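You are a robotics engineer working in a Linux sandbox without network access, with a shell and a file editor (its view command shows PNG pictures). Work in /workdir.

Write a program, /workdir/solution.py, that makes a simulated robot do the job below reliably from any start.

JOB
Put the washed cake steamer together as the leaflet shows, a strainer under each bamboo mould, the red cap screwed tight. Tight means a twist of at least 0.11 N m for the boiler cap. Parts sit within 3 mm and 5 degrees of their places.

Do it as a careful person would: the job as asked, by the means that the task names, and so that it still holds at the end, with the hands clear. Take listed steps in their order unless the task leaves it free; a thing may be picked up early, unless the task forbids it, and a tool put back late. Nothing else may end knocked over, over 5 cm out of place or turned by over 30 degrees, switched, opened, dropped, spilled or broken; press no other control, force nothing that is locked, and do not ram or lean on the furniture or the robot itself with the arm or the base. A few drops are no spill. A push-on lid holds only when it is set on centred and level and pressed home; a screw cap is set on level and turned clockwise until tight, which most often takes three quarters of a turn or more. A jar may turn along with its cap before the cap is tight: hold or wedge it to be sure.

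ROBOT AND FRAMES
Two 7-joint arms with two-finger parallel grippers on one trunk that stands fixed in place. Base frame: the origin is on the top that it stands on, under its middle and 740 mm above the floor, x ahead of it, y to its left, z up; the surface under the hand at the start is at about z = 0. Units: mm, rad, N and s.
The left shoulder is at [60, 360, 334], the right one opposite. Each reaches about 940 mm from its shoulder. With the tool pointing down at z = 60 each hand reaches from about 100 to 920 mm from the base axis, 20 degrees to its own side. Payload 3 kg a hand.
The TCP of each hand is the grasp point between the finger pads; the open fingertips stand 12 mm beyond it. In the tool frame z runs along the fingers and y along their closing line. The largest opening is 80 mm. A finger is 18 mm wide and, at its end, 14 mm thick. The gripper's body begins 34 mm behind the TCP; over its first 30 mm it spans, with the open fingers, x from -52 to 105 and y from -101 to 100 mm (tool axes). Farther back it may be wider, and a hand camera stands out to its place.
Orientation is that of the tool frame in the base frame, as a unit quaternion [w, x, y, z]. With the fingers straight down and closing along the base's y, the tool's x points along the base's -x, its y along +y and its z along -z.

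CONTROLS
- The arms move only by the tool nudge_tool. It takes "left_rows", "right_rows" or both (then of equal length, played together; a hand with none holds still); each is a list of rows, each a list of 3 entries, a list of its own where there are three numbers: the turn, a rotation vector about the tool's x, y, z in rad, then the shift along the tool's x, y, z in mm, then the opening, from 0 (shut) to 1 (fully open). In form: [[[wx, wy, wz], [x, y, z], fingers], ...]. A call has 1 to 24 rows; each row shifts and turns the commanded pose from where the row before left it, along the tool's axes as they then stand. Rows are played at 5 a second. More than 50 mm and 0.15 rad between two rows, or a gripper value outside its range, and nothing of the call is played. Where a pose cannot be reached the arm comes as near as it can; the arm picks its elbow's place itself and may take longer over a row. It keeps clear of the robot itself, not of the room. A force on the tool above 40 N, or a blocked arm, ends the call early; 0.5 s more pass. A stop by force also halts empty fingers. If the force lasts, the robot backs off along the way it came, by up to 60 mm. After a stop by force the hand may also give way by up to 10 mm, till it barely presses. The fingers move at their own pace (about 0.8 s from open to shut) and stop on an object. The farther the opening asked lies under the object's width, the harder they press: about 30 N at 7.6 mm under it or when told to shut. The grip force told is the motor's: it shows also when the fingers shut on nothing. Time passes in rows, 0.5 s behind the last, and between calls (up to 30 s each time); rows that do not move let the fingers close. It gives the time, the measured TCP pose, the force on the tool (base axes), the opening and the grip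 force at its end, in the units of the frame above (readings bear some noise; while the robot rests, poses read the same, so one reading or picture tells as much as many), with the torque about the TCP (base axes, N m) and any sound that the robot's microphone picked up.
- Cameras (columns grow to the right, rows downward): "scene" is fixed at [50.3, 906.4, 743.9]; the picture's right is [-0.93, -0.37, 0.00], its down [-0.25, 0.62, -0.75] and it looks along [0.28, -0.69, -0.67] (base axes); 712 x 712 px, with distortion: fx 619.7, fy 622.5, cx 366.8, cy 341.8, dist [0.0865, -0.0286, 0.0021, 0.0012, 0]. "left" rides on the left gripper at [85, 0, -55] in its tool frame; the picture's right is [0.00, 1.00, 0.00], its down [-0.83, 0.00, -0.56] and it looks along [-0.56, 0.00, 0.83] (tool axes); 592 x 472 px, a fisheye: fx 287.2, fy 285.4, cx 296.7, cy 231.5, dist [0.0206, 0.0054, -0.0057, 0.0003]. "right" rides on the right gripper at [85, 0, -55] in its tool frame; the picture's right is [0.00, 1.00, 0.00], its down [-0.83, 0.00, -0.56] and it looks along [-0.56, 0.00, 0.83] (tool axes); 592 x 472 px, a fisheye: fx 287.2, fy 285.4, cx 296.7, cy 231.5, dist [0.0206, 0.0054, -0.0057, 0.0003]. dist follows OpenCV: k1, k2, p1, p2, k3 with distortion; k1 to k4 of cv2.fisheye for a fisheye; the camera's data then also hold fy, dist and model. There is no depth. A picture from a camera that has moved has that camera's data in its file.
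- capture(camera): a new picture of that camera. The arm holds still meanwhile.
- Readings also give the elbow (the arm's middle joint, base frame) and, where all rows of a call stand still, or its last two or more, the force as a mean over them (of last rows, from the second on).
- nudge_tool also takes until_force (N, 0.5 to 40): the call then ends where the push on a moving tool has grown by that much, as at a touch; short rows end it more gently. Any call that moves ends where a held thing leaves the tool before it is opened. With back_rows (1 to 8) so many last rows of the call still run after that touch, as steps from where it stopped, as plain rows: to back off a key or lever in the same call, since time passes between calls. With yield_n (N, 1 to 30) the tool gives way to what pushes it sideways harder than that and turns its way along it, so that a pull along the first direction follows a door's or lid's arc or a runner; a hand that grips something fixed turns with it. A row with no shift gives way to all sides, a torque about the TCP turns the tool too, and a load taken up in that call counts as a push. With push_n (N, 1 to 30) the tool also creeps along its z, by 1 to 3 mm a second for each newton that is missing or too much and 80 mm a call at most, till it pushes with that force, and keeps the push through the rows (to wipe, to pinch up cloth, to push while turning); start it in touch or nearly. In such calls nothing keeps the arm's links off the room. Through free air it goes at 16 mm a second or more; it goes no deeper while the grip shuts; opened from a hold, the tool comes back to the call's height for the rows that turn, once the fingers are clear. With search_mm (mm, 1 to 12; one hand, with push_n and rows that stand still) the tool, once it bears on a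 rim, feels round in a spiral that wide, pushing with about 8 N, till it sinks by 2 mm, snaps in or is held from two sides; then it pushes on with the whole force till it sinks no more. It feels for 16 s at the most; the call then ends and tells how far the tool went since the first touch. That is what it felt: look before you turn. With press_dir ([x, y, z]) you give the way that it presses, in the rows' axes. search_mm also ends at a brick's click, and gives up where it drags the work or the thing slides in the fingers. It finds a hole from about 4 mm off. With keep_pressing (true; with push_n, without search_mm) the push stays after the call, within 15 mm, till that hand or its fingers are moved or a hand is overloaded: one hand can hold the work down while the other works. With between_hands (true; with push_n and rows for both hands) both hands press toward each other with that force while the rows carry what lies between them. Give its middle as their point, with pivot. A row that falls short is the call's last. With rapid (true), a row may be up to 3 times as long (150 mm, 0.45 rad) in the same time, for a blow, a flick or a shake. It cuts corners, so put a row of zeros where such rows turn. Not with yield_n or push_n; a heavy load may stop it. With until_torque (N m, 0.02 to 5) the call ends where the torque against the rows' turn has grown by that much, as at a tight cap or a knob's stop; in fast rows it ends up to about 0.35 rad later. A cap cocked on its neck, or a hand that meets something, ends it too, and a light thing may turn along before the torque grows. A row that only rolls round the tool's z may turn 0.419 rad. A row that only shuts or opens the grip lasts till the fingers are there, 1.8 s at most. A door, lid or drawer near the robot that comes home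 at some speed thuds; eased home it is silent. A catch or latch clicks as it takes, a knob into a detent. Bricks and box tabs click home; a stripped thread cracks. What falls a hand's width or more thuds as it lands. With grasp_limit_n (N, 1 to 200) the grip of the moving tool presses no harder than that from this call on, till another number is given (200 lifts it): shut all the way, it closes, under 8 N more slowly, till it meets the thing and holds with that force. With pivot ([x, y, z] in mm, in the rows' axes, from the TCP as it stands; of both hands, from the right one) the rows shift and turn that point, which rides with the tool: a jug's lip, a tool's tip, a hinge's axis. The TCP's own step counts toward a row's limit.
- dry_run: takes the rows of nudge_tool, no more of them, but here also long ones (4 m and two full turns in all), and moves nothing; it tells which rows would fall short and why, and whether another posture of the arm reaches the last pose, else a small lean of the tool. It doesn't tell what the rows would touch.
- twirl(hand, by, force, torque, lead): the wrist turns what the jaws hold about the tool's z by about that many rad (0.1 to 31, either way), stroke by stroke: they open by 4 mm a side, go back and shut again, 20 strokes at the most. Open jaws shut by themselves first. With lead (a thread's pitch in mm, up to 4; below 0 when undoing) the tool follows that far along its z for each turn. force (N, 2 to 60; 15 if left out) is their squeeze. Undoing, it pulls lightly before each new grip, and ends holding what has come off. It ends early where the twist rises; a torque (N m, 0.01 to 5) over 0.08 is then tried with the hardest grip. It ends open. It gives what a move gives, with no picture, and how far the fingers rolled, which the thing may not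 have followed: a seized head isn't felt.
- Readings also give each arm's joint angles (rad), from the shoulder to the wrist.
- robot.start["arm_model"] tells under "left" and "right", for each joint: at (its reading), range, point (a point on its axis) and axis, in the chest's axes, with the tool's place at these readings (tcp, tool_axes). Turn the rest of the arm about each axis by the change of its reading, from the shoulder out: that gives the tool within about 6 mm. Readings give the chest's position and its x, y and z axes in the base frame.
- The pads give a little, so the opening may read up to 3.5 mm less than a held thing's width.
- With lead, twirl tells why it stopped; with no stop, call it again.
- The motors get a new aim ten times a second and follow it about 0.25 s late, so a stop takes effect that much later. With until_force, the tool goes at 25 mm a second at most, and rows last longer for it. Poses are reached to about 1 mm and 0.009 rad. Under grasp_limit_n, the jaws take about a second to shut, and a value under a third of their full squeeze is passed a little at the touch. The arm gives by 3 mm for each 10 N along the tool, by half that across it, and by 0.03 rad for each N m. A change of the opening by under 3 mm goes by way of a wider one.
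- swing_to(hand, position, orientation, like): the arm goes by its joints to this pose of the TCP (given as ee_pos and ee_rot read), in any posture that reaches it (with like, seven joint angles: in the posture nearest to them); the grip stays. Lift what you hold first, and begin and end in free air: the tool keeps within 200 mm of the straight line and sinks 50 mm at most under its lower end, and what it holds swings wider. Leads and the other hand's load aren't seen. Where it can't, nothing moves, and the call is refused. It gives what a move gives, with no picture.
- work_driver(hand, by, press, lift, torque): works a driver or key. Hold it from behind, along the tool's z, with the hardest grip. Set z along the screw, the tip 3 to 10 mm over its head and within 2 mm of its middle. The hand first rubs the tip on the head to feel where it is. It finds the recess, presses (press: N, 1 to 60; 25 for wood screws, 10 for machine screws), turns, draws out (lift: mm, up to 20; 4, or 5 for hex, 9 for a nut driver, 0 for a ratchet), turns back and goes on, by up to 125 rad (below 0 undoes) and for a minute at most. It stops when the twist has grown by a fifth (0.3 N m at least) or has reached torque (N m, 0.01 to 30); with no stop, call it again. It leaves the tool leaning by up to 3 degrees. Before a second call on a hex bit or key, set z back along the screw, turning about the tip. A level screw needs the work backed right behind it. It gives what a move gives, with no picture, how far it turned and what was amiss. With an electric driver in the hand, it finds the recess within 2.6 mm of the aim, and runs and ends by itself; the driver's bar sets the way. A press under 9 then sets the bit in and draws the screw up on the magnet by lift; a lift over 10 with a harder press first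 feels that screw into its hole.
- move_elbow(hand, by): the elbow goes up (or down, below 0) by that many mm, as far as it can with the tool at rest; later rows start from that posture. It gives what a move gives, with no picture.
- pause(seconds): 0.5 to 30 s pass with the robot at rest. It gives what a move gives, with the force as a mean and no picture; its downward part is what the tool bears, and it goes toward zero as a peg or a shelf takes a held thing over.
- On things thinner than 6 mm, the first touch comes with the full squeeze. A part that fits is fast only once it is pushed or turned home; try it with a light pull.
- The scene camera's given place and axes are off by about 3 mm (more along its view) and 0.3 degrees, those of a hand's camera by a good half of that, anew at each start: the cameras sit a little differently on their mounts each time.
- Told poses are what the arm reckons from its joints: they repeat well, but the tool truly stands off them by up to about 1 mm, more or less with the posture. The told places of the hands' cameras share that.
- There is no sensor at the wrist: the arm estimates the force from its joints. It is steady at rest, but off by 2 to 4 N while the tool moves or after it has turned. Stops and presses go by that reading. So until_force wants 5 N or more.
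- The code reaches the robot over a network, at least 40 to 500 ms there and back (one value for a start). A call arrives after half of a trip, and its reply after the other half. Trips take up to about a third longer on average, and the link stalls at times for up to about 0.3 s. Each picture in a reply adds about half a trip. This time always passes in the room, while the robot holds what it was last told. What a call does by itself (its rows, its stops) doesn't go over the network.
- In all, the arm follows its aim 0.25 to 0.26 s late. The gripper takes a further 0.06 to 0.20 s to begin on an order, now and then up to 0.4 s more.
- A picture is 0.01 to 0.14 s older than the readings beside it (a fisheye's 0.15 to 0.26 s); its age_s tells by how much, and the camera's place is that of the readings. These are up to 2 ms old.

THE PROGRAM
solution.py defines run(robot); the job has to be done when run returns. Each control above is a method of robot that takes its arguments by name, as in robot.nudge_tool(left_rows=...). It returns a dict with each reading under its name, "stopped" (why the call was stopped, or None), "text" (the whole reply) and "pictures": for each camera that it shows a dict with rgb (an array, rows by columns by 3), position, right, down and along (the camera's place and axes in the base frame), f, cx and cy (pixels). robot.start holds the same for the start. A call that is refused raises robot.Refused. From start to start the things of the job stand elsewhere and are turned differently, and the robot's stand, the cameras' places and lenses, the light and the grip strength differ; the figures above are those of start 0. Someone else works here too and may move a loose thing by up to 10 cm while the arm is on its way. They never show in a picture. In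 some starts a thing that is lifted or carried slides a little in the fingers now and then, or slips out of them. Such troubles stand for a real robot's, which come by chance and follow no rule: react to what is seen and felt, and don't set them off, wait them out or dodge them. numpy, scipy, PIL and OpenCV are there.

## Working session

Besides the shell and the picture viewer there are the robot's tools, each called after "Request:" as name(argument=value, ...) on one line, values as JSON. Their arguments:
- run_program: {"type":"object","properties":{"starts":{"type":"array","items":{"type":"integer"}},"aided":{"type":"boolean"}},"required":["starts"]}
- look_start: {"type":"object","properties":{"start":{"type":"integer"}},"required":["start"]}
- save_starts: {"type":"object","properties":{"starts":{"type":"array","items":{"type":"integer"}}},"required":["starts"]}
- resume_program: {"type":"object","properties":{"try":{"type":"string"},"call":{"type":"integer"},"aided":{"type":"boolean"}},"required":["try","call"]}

Start 0 reads:
time: 0.0
left_ee_pos: [558.5, 43.2, 360.7]
left_ee_rot: [0.0, -0.001, 1.0, 0.0]
left_wrist_force: [0.0, 0.0, 0.0]
left_ft_torque: [0.0, 0.0, 0.0]
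left_width: 79.9
left_gripper_force: 0.1
left_joint angles: [0.443, 0.112, 0.129, 1.855, -0.016, 1.178, 0.578]
left_elbow: [160.0, 300.9, 639.1]
right_ee_pos: [392.8, -398.6, 285.1]
right_ee_rot: [0.0, -0.001, 1.0, -0.001]
right_wrist_force: [0.0, 0.0, 0.0]
right_ft_torque: [0.0, 0.0, 0.0]
right_width: 79.9
right_gripper_force: 0.1
right_joint angles: [-0.18, -0.625, 0.065, 2.787, 0.044, 0.979, -0.152]
right_elbow: [-55.0, -334.0, 639.1]
chest position: [-0.1, -0.0, 334.1]
chest axes: [[1.0, 0.0004, 0.0], [-0.0004, 1.0, 0.0], [0.0, 0.0, 1.0]]
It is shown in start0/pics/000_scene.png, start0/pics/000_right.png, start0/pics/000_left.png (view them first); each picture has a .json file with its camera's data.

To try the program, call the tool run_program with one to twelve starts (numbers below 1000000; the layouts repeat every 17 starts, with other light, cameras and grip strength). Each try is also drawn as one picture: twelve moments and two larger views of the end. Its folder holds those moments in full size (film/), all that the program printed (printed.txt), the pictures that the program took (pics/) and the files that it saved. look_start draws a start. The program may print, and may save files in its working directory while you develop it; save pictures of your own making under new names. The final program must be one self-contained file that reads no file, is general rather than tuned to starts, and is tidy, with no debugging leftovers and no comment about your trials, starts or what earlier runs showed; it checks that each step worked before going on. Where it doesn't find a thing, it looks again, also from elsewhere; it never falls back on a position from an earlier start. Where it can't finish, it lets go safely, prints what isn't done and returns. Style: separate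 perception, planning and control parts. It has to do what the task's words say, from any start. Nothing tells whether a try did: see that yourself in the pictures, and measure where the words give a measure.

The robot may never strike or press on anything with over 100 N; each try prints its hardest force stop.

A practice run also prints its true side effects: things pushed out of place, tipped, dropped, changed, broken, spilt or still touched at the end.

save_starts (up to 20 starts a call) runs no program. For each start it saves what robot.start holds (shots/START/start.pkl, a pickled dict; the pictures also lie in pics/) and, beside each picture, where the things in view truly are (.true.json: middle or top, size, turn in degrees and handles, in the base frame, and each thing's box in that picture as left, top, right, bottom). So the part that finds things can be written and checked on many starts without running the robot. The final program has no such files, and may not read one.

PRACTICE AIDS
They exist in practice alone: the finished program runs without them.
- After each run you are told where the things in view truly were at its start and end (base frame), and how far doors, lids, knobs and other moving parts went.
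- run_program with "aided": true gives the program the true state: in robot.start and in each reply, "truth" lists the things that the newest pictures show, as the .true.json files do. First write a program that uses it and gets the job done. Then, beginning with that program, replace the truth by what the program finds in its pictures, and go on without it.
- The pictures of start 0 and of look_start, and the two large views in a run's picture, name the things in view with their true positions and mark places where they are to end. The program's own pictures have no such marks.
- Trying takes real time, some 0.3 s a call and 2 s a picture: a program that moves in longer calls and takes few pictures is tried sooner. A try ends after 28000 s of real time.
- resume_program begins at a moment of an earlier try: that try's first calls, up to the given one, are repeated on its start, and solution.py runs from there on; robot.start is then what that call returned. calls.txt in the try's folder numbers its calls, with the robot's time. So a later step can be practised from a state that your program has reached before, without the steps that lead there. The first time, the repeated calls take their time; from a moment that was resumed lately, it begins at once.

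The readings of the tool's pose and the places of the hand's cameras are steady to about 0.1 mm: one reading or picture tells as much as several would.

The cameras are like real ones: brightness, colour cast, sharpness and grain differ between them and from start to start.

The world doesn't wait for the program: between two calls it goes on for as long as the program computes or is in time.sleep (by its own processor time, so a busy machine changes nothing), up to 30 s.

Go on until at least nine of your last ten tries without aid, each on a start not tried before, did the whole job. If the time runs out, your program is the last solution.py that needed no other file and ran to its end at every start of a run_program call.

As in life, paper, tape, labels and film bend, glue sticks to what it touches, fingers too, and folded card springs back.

```bash
cd /workdir; ls -laR . | head -50; cat start0/pics/*.json; nproc; free -g; python3 -V; pip list 2>/dev/null
```

```text
.:
total 16
drwxr-xr-x  4 agent agent 4096 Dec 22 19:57 .
drwxr-xr-x 22 root  root  4096 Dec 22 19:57 ..
drwxr-xr-x  2 agent agent 4096 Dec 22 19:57 pics
drwxr-xr-x  3 agent agent 4096 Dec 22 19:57 start0

./pics:
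total 8
drwxr-xr-x 2 agent agent 4096 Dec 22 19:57 .
drwxr-xr-x 4 agent agent 4096 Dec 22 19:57 ..

./start0:
total 12
drwxr-xr-x 3 agent agent 4096 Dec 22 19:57 .
drwxr-xr-x 4 agent agent 4096 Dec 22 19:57 ..
drwxr-xr-x 2 agent agent 4096 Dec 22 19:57 pics

./start0/pics:
total 1300
drwxr-xr-x 2 agent agent   4096 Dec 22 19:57 .
drwxr-xr-x 3 agent agent   4096 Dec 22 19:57 ..
-rw-r--r-- 1 agent agent    268 Jan  1  1970 000_left.json
-rw-r--r-- 1 agent agent 390006 Jan  1  1970 000_left.png
-rw-r--r-- 1 agent agent    270 Jan  1  1970 000_right.json
-rw-r--r-- 1 agent agent 317510 Jan  1  1970 000_right.png
-rw-r--r-- 1 agent agent    272 Jan  1  1970 000_scene.json
-rw-r--r-- 1 agent agent 594952 Jan  1  1970 000_scene.png
{"position": [474.4, 42.6, 415.7], "right": [-0.0003, 1.0, 0.0017], "down": [0.8266, -0.0007, 0.5628], "along": [0.5628, 0.0015, -0.8266], "f": 287.2, "cx": 296.7, "cy": 231.5, "fy": 285.4, "dist": [0.0206, 0.0054, -0.0057, 0.0003], "model": "fisheye", "age_s": 0.231}{"position": [307.3, -398.2, 340.2], "right": [-0.0006, 1.0, -0.0002], "down": [0.8266, 0.0006, 0.5629], "along": [0.5629, 0.0002, -0.8266], "f": 287.2, "cx": 296.7, "cy": 231.5, "fy": 285.4, "dist": [0.0206, 0.0054, -0.0057, 0.0003], "model": "fisheye", "age_s": 0.195}{"position": [50.3, 906.4, 743.9], "right": [-0.9273, -0.3743, 0.0], "down": [-0.249, 0.6168, -0.7467], "along": [0.2795, -0.6924, -0.6651], "f": 619.7, "cx": 366.8, "cy": 341.8, "fy": 622.5, "dist": [0.0865, -0.0286, 0.0021, 0.0012, 0], "model": "radial", "age_s": 0.074}2
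               total        used        free      shared  buff/cache   available
Mem:               3           0           3           0           0           3
Swap:              0           0           0
Python 3.13.15
```

View /workdir/start0/pics/000_scene.png

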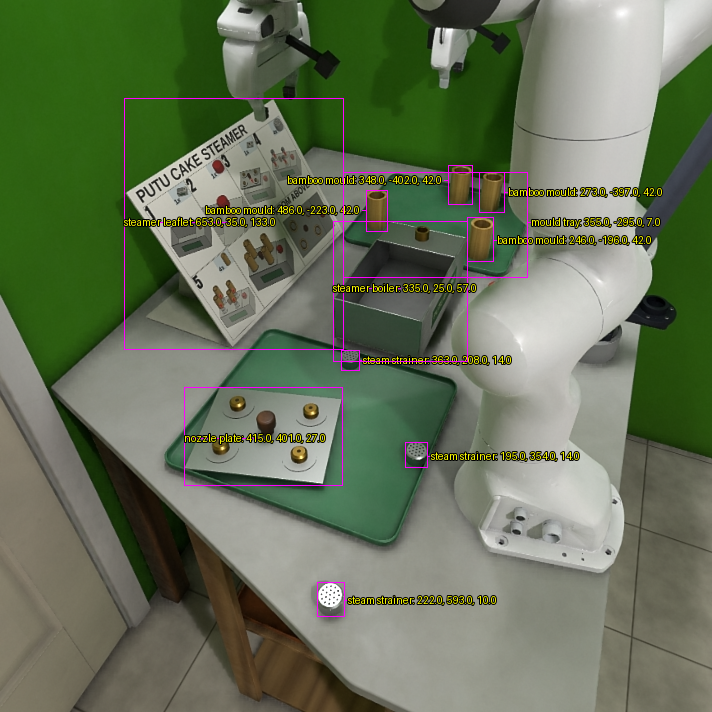

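View /workdir/start0/pics/000_left.png

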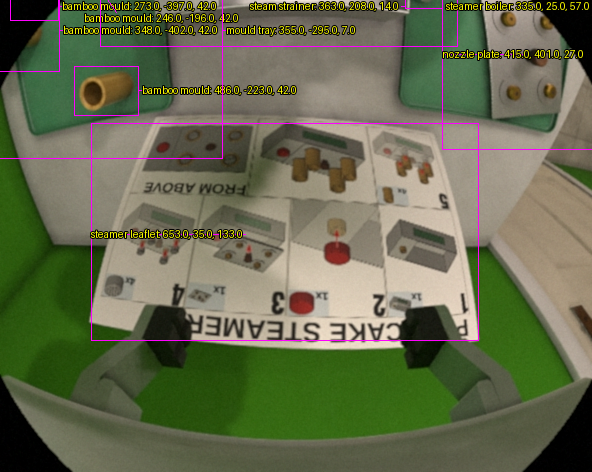

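View /workdir/start0/pics/000_right.png

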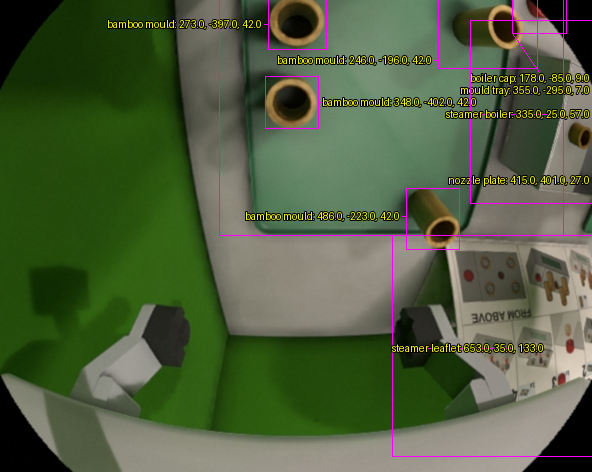

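Request:
save_starts(starts=[0,1,2,3,4,5,6,7,8,9,10,11,12,13,14,15,16])

```text
shots/0: start.pkl, pics/000_scene.true.json, pics/000_right.true.json, pics/000_left.true.json
shots/1: start.pkl, pics/000_scene.true.json, pics/000_right.true.json, pics/000_left.true.json
shots/2: start.pkl, pics/000_scene.true.json, pics/000_right.true.json, pics/000_left.true.json
shots/3: start.pkl, pics/000_scene.true.json, pics/000_right.true.json, pics/000_left.true.json
shots/4: start.pkl, pics/000_scene.true.json, pics/000_right.true.json, pics/000_left.true.json
shots/5: start.pkl, pics/000_scene.true.json, pics/000_right.true.json, pics/000_left.true.json
shots/6: start.pkl, pics/000_scene.true.json, pics/000_right.true.json, pics/000_left.true.json
shots/7: start.pkl, pics/000_scene.true.json, pics/000_right.true.json, pics/000_left.true.json
shots/8: start.pkl, pics/000_scene.true.json, pics/000_right.true.json, pics/000_left.true.json
shots/9: start.pkl, pics/000_scene.true.json, pics/000_right.true.json, pics/000_left.true.json
shots/10: start.pkl, pics/000_scene.true.json, pics/000_right.true.json, pics/000_left.true.json
shots/11: start.pkl, pics/000_scene.true.json, pics/000_right.true.json, pics/000_left.true.json
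shots/12: start.pkl, pics/000_scene.true.json, pics/000_right.true.json, pics/000_left.true.json
shots/13: start.pkl, pics/000_scene.true.json, pics/000_right.true.json, pics/000_left.true.json
shots/14: start.pkl, pics/000_scene.true.json, pics/000_right.true.json, pics/000_left.true.json
shots/15: start.pkl, pics/000_scene.true.json, pics/000_right.true.json, pics/000_left.true.json
shots/16: start.pkl, pics/000_scene.true.json, pics/000_right.true.json, pics/000_left.true.json
```

```bash
cd /workdir; ls -R shots | head -40; python3 -c "import numpy, scipy, cv2, PIL; print(numpy.__version__, scipy.__version__, cv2.__version__, PIL.__version__)"; python3 -c "import matplotlib" ; python3 -c "import sklearn"; python3 -c "import torch"; which gcc g++
```

```text
shots:
0
1
10
11
12
13
14
15
16
2
3
4
5
6
7
8
9

shots/0:
pics
start.pkl

shots/0/pics:
000_left.json
000_left.png
000_left.true.json
000_right.json
000_right.png
000_right.true.json
000_scene.json
000_scene.png
000_scene.true.json

shots/1:
pics
start.pkl

shots/1/pics:
000_left.json
2.3.5 1.16.1 4.12.0 12.3.0Traceback (most recent call last):
  File "<string>", line 1, in <module>
    import matplotlib
ModuleNotFoundError: No module named 'matplotlib'
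Traceback (most recent call last):
  File "<string>", line 1, in <module>
    import sklearn
ModuleNotFoundError: No module named 'sklearn'
Traceback (most recent call last):
  File "<string>", line 1, in <module>
    import torch
ModuleNotFoundError: No module named 'torch'
which: no gcc in (/usr/local/sbin:/usr/local/bin:/usr/sbin:/usr/bin:/sbin:/bin)
which: no g++ in (/usr/local/sbin:/usr/local/bin:/usr/sbin:/usr/bin:/sbin:/bin)
```

```bash
cd /workdir; cat shots/0/pics/*.true.json; echo; python3 -c "
import pickle, numpy as np
d=pickle.load(open('shots/0/start.pkl','rb'))
for k,v in d.items():
    if k=='pictures':
        for c,p in v.items(): print(c,{a:(b if a!='rgb' else b.shape) for a,b in p.items()})
    else: print(k,':',v)
"
```

```text
{"time_s": 0.0, "things": [{"name": "nozzle plate", "centre": [415.0, 401.0, 27.0], "size": [200.0, 162.0, 44.0], "yaw": -165.0, "tilt": 1, "foot_top_z": [4.0, 50.0], "box": [442, -46, 603, 149]}, {"name": "bamboo mould", "centre": [486.0, -223.0, 42.0], "size": [45.0, 45.0, 75.0], "yaw": -77.0, "tilt": 0, "foot_top_z": [4.0, 79.0], "box": [74, 66, 138, 115]}, {"name": "steam strainer", "centre": [195.0, 354.0, 14.0], "size": [32.0, 32.0, 19.0], "yaw": 100.0, "tilt": 0, "foot_top_z": [4.0, 23.0]}, {"name": "bamboo mould", "centre": [348.0, -402.0, 42.0], "size": [45.0, 45.0, 75.0], "yaw": 15.0, "tilt": 0, "foot_top_z": [4.0, 79.0], "box": [-10, -6, 59, 71]}, {"name": "steam strainer", "centre": [222.0, 593.0, 10.0], "size": [32.0, 32.0, 19.0], "yaw": 109.0, "tilt": 0, "foot_top_z": [0.0, 19.0]}, {"name": "bamboo mould", "centre": [273.0, -397.0, 42.0], "size": [45.0, 45.0, 75.0], "yaw": -90.0, "tilt": 0, "foot_top_z": [4.0, 79.0], "box": [10, -34, 58, 20]}, {"name": "steam strainer", "centre": [363.0, 208.0, 14.0], "size": [32.0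, 32.0, 19.0], "yaw": 1.0, "tilt": 0, "foot_top_z": [4.0, 23.0], "box": [405, -24, 442, 8]}, {"name": "bamboo mould", "centre": [246.0, -196.0, 42.0], "size": [45.0, 45.0, 75.0], "yaw": -17.0, "tilt": 0, "foot_top_z": [4.0, 79.0], "box": [84, -78, 149, -34]}, {"name": "boiler cap", "centre": [178.0, -85.0, 9.0], "size": [37.0, 37.0, 18.0], "yaw": -12.0, "tilt": 0, "foot_top_z": [0.0, 18.0]}, {"name": "steamer leaflet", "centre": [653.0, 35.0, 133.0], "size": [420.0, 193.0, 265.0], "yaw": -94.0, "tilt": 0, "foot_top_z": [0.0, 265.0], "box": [91, 123, 478, 340]}, {"name": "mould tray", "centre": [355.0, -295.0, 7.0], "size": [320.0, 360.0, 14.0], "yaw": -90.0, "tilt": 0, "foot_top_z": [0.0, 14.0], "box": [-32, -95, 222, 158]}, {"name": "steamer boiler", "centre": [335.0, 25.0, 57.0], "size": [270.0, 160.0, 113.0], "yaw": -90.0, "tilt": 0, "foot_top_z": [0.0, 113.0], "box": [100, -88, 457, 46]}]}{"time_s": 0.0, "things": [{"name": "nozzle plate", "centre": [415.0, 401.0, 27.0], "size": [200.0, 162.0, 44.0], "yaw": -165.0, "tilt": 1, "foot_top_z": [4.0, 50.0], "box": [614, 199, 630, 233]}, {"name": "bamboo mould", "centre": [486.0, -223.0, 42.0], "size": [45.0, 45.0, 75.0], "yaw": -77.0, "tilt": 0, "foot_top_z": [4.0, 79.0], "box": [406, 188, 459, 249]}, {"name": "steam strainer", "centre": [195.0, 354.0, 14.0], "size": [32.0, 32.0, 19.0], "yaw": 100.0, "tilt": 0, "foot_top_z": [4.0, 23.0]}, {"name": "bamboo mould", "centre": [348.0, -402.0, 42.0], "size": [45.0, 45.0, 75.0], "yaw": 15.0, "tilt": 0, "foot_top_z": [4.0, 79.0], "box": [265, 76, 318, 128]}, {"name": "steam strainer", "centre": [222.0, 593.0, 10.0], "size": [32.0, 32.0, 19.0], "yaw": 109.0, "tilt": 0, "foot_top_z": [0.0, 19.0]}, {"name": "bamboo mould", "centre": [273.0, -397.0, 42.0], "size": [45.0, 45.0, 75.0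], "yaw": -90.0, "tilt": 0, "foot_top_z": [4.0, 79.0], "box": [268, -4, 326, 49]}, {"name": "steam strainer", "centre": [363.0, 208.0, 14.0], "size": [32.0, 32.0, 19.0], "yaw": 1.0, "tilt": 0, "foot_top_z": [4.0, 23.0]}, {"name": "bamboo mould", "centre": [246.0, -196.0, 42.0], "size": [45.0, 45.0, 75.0], "yaw": -17.0, "tilt": 0, "foot_top_z": [4.0, 79.0], "box": [438, -16, 537, 68]}, {"name": "boiler cap", "centre": [178.0, -85.0, 9.0], "size": [37.0, 37.0, 18.0], "yaw": -12.0, "tilt": 0, "foot_top_z": [0.0, 18.0], "box": [512, -23, 566, 33]}, {"name": "steamer leaflet", "centre": [653.0, 35.0, 133.0], "size": [420.0, 193.0, 265.0], "yaw": -94.0, "tilt": 0, "foot_top_z": [0.0, 265.0], "box": [392, 235, 630, 456]}, {"name": "mould tray", "centre": [355.0, -295.0, 7.0], "size": [320.0, 360.0, 14.0], "yaw": -90.0, "tilt": 0, "foot_top_z": [0.0, 14.0], "box": [219, -52, 563, 235]}, {"name": "steamer boiler", "centre": [335.0, 25.0, 57.0], "size": [270.0, 160.0, 113.0], "yaw": -90.0, "tilt": 0, "foot_top_z": [0.0, 113.0], "box": [470, 20, 630, 203]}]}{"time_s": 0.0, "things": [{"name": "nozzle plate", "centre": [415.0, 401.0, 27.0], "size": [200.0, 162.0, 44.0], "yaw": -165.0, "tilt": 1, "foot_top_z": [4.0, 50.0], "box": [184, 387, 342, 485]}, {"name": "bamboo mould", "centre": [486.0, -223.0, 42.0], "size": [45.0, 45.0, 75.0], "yaw": -77.0, "tilt": 0, "foot_top_z": [4.0, 79.0], "box": [366, 190, 387, 231]}, {"name": "steam strainer", "centre": [195.0, 354.0, 14.0], "size": [32.0, 32.0, 19.0], "yaw": 100.0, "tilt": 0, "foot_top_z": [4.0, 23.0], "box": [405, 442, 427, 467]}, {"name": "bamboo mould", "centre": [348.0, -402.0, 42.0], "size": [45.0, 45.0, 75.0], "yaw": 15.0, "tilt": 0, "foot_top_z": [4.0, 79.0], "box": [448, 165, 472, 204]}, {"name": "steam strainer", "centre":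 [222.0, 593.0, 10.0], "size": [32.0, 32.0, 19.0], "yaw": 109.0, "tilt": 0, "foot_top_z": [0.0, 19.0], "box": [317, 582, 344, 616]}, {"name": "bamboo mould", "centre": [273.0, -397.0, 42.0], "size": [45.0, 45.0, 75.0], "yaw": -90.0, "tilt": 0, "foot_top_z": [4.0, 79.0], "box": [479, 172, 504, 212]}, {"name": "steam strainer", "centre": [363.0, 208.0, 14.0], "size": [32.0, 32.0, 19.0], "yaw": 1.0, "tilt": 0, "foot_top_z": [4.0, 23.0], "box": [341, 350, 359, 370]}, {"name": "bamboo mould", "centre": [246.0, -196.0, 42.0], "size": [45.0, 45.0, 75.0], "yaw": -17.0, "tilt": 0, "foot_top_z": [4.0, 79.0], "box": [467, 217, 493, 261]}, {"name": "boiler cap", "centre": [178.0, -85.0, 9.0], "size": [37.0, 37.0, 18.0], "yaw": -12.0, "tilt": 0, "foot_top_z": [0.0, 18.0]}, {"name": "steamer leaflet", "centre": [653.0, 35.0, 133.0], "size": [420.0, 193.0, 265.0], "yaw": -94.0, "tilt": 0, "foot_top_z": [0.0, 265.0], "box": [124, 98, 343, 349]}, {"name": "mould tray", "centre": [355.0, -295.0, 7.0], "size": [320.0, 360.0, 14.0], "yaw": -90.0, "tilt": 0, "foot_top_z": [0.0, 14.0], "box": [343, 172, 527, 277]}, {"name": "steamer boiler", "centre": [335.0, 25.0, 57.0], "size": [270.0, 160.0, 113.0], "yaw": -90.0, "tilt": 0, "foot_top_z": [0.0, 113.0], "box": [333, 221, 467, 361]}]}
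stopped : None
text : time: 0.0
left_ee_pos: [558.5, 43.2, 360.7]
left_ee_rot: [0.0, -0.001, 1.0, 0.0]
left_wrist_force: [0.0, 0.0, 0.0]
left_ft_torque: [0.0, 0.0, 0.0]
left_width: 79.9
left_gripper_force: 0.1
left_joint angles: [0.443, 0.112, 0.129, 1.855, -0.016, 1.178, 0.578]
left_elbow: [160.0, 300.9, 639.1]
right_ee_pos: [392.8, -398.6, 285.1]
right_ee_rot: [0.0, -0.001, 1.0, -0.001]
right_wrist_force: [0.0, 0.0, 0.0]
right_ft_torque: [0.0, 0.0, 0.0]
right_width: 79.9
right_gripper_force: 0.1
right_joint angles: [-0.18, -0.625, 0.065, 2.787, 0.044, 0.979, -0.152]
right_elbow: [-55.0, -334.0, 639.1]
chest position: [-0.1, -0.0, 334.1]
chest axes: [[1.0, 0.0004, 0.0], [-0.0004, 1.0, 0.0], [0.0, 0.0, 1.0]]
time : 0.0
left_ee_pos : [558.5, 43.2, 360.7]
left_ee_rot : [0.0, -0.001, 1.0, 0.0]
left_wrist_force : [0.0, 0.0, 0.0]
left_ft_torque : [0.0, 0.0, 0.0]
left_width : 79.9
left_gripper_force : 0.1
left_joint angles : [0.443, 0.112, 0.129, 1.855, -0.016, 1.178, 0.578]
left_elbow : [160.0, 300.9, 639.1]
right_ee_pos : [392.8, -398.6, 285.1]
right_ee_rot : [0.0, -0.001, 1.0, -0.001]
right_wrist_force : [0.0, 0.0, 0.0]
right_ft_torque : [0.0, 0.0, 0.0]
right_width : 79.9
right_gripper_force : 0.1
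right_joint angles : [-0.18, -0.625, 0.065, 2.787, 0.044, 0.979, -0.152]
right_elbow : [-55.0, -334.0, 639.1]
chest position : [-0.1, -0.0, 334.1]
chest axes : [[1.0, 0.0004, 0.0], [-0.0004, 1.0, 0.0], [0.0, 0.0, 1.0]]
scene {'position': array([ 50.3, 906.4, 743.9]), 'right': array([-0.9273, -0.3743,  0.    ]), 'down': array([-0.249 ,  0.6168, -0.7467]), 'along': array([ 0.2795, -0.6924, -0.6651]), 'f': 619.7, 'cx': 366.8, 'cy': 341.8, 'fy': 622.5, 'dist': array([ 0.0865, -0.0286,  0.0021,  0.0012,  0.    ]), 'model': 'radial', 'age_s': 0.074, 'rgb': (712, 712, 3)}
right {'position': array([ 307.3, -398.2,  340.2]), 'right': array([-6.e-04,  1.e+00, -2.e-04]), 'down': array([8.266e-01, 6.000e-04, 5.629e-01]), 'along': array([ 5.629e-01,  2.000e-04, -8.266e-01]), 'f': 287.2, 'cx': 296.7, 'cy': 231.5, 'fy': 285.4, 'dist': array([ 0.0206,  0.0054, -0.0057,  0.0003]), 'model': 'fisheye', 'age_s': 0.195, 'rgb': (472, 592, 3)}
left {'position': array([474.4,  42.6, 415.7]), 'right': array([-3.0e-04,  1.0e+00,  1.7e-03]), 'down': array([ 8.266e-01, -7.000e-04,  5.628e-01]), 'along': array([ 0.5628,  0.0015, -0.8266]), 'f': 287.2, 'cx': 296.7, 'cy': 231.5, 'fy': 285.4, 'dist': array([ 0.0206,  0.0054, -0.0057,  0.0003]), 'model': 'fisheye', 'age_s': 0.231, 'rgb': (472, 592, 3)}
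arm_model : {'left': {'at': [0.44296, 0.11083, 0.12933, 1.85476, -0.01588, 1.17775, 0.5784], 'range': [[-2.86234, 2.86234], [-1.72788, 1.72788], [-2.86234, 2.86234], [0.10472, 3.03687], [-2.86234, 2.86234], [-0.57596, 3.12414], [-3.64774, 2.07694]], 'point': [[60.0, 360.0, 0.0], [60.0, 360.0, 0.0], [91.6, 345.0, 314.1], [160.5, 300.6, 305.0], [484.8, 90.8, 233.9], [484.8, 90.8, 233.9], [558.5, 42.8, 126.8]], 'axis': [[0.0, 0.0, -1.0], [0.4286, 0.9035, 0.0], [-0.0999, 0.0474, -0.9939], [0.5409, 0.841, -0.0143], [-0.7737, 0.5041, 0.3837], [0.5461, 0.8378, 0.0005], [0.0005, -0.0009, 1.0]], 'slides': [False, False, False, False, False, False, False], 'tcp': [558.4, 42.9, 26.8], 'tool_axes': [[-1.0, -0.0007, 0.0005], [-0.0007, 1.0, 0.0009], [-0.0005, 0.0009, -1.0]]}, 'right': {'at': [-0.1789, -0.6243, 0.06458, 2.78729, 0.04416, 0.97861, -0.15237], 'range': [[-2.86234, 2.86234], [-1.72788, 1.72788], [-2.86234, 2.86234], [0.10472, 3.03687], [-2.86234, 2.86234], [-0.57596, 3.12414], [-3.64774, 2.07694]], 'point': [[60.0, -360.0, 0.0], [60.0, -360.0, 0.0], [-121.8, -327.1, 256.4], [-55.1, -333.8, 304.6], [305.8, -385.3, 158.4], [305.8, -385.3, 158.4], [392.8, -398.6, 51.4]], 'axis': [[0.0, 0.0, 1.0], [0.178, 0.984, 0.0], [-0.5752, 0.1041, 0.8114], [0.1262, 0.9913, -0.0377], [0.8199, -0.1256, -0.5586], [0.1507, 0.9886, -0.0011], [-0.0006, -0.001, -1.0]], 'slides': [False, False, False, False, False, False, False], 'tcp': [392.7, -398.7, -48.6], 'tool_axes': [[-1.0, -0.0012, 0.0006], [-0.0012, 1.0, -0.001], [-0.0006, -0.001, -1.0]]}}
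```

```bash
cd /workdir; mkdir -p my; python3 -c "
import cv2, numpy as np
for g,rng in enumerate([range(0,6),range(6,12),range(12,17)]):
    ims=[cv2.imread(f'shots/{i}/pics/000_scene.png') for i in rng]
    for im,i in zip(ims,rng): cv2.putText(im,str(i),(10,40),0,1.2,(0,0,255),3)
    while len(ims)<6: ims.append(np.zeros_like(ims[0]))
    cv2.imwrite(f'my/scenes{g}.png',np.vstack([np.hstack(ims[:3]),np.hstack(ims[3:])]))
im=cv2.imread('shots/0/pics/000_left.png')
im=cv2.resize(im[100:360,80:490][::-1,::-1],None,fx=3.5,fy=3.5,interpolation=cv2.INTER_CUBIC)
cv2.imwrite('my/leaf.png',im)
"
```

```text
(no output)
```

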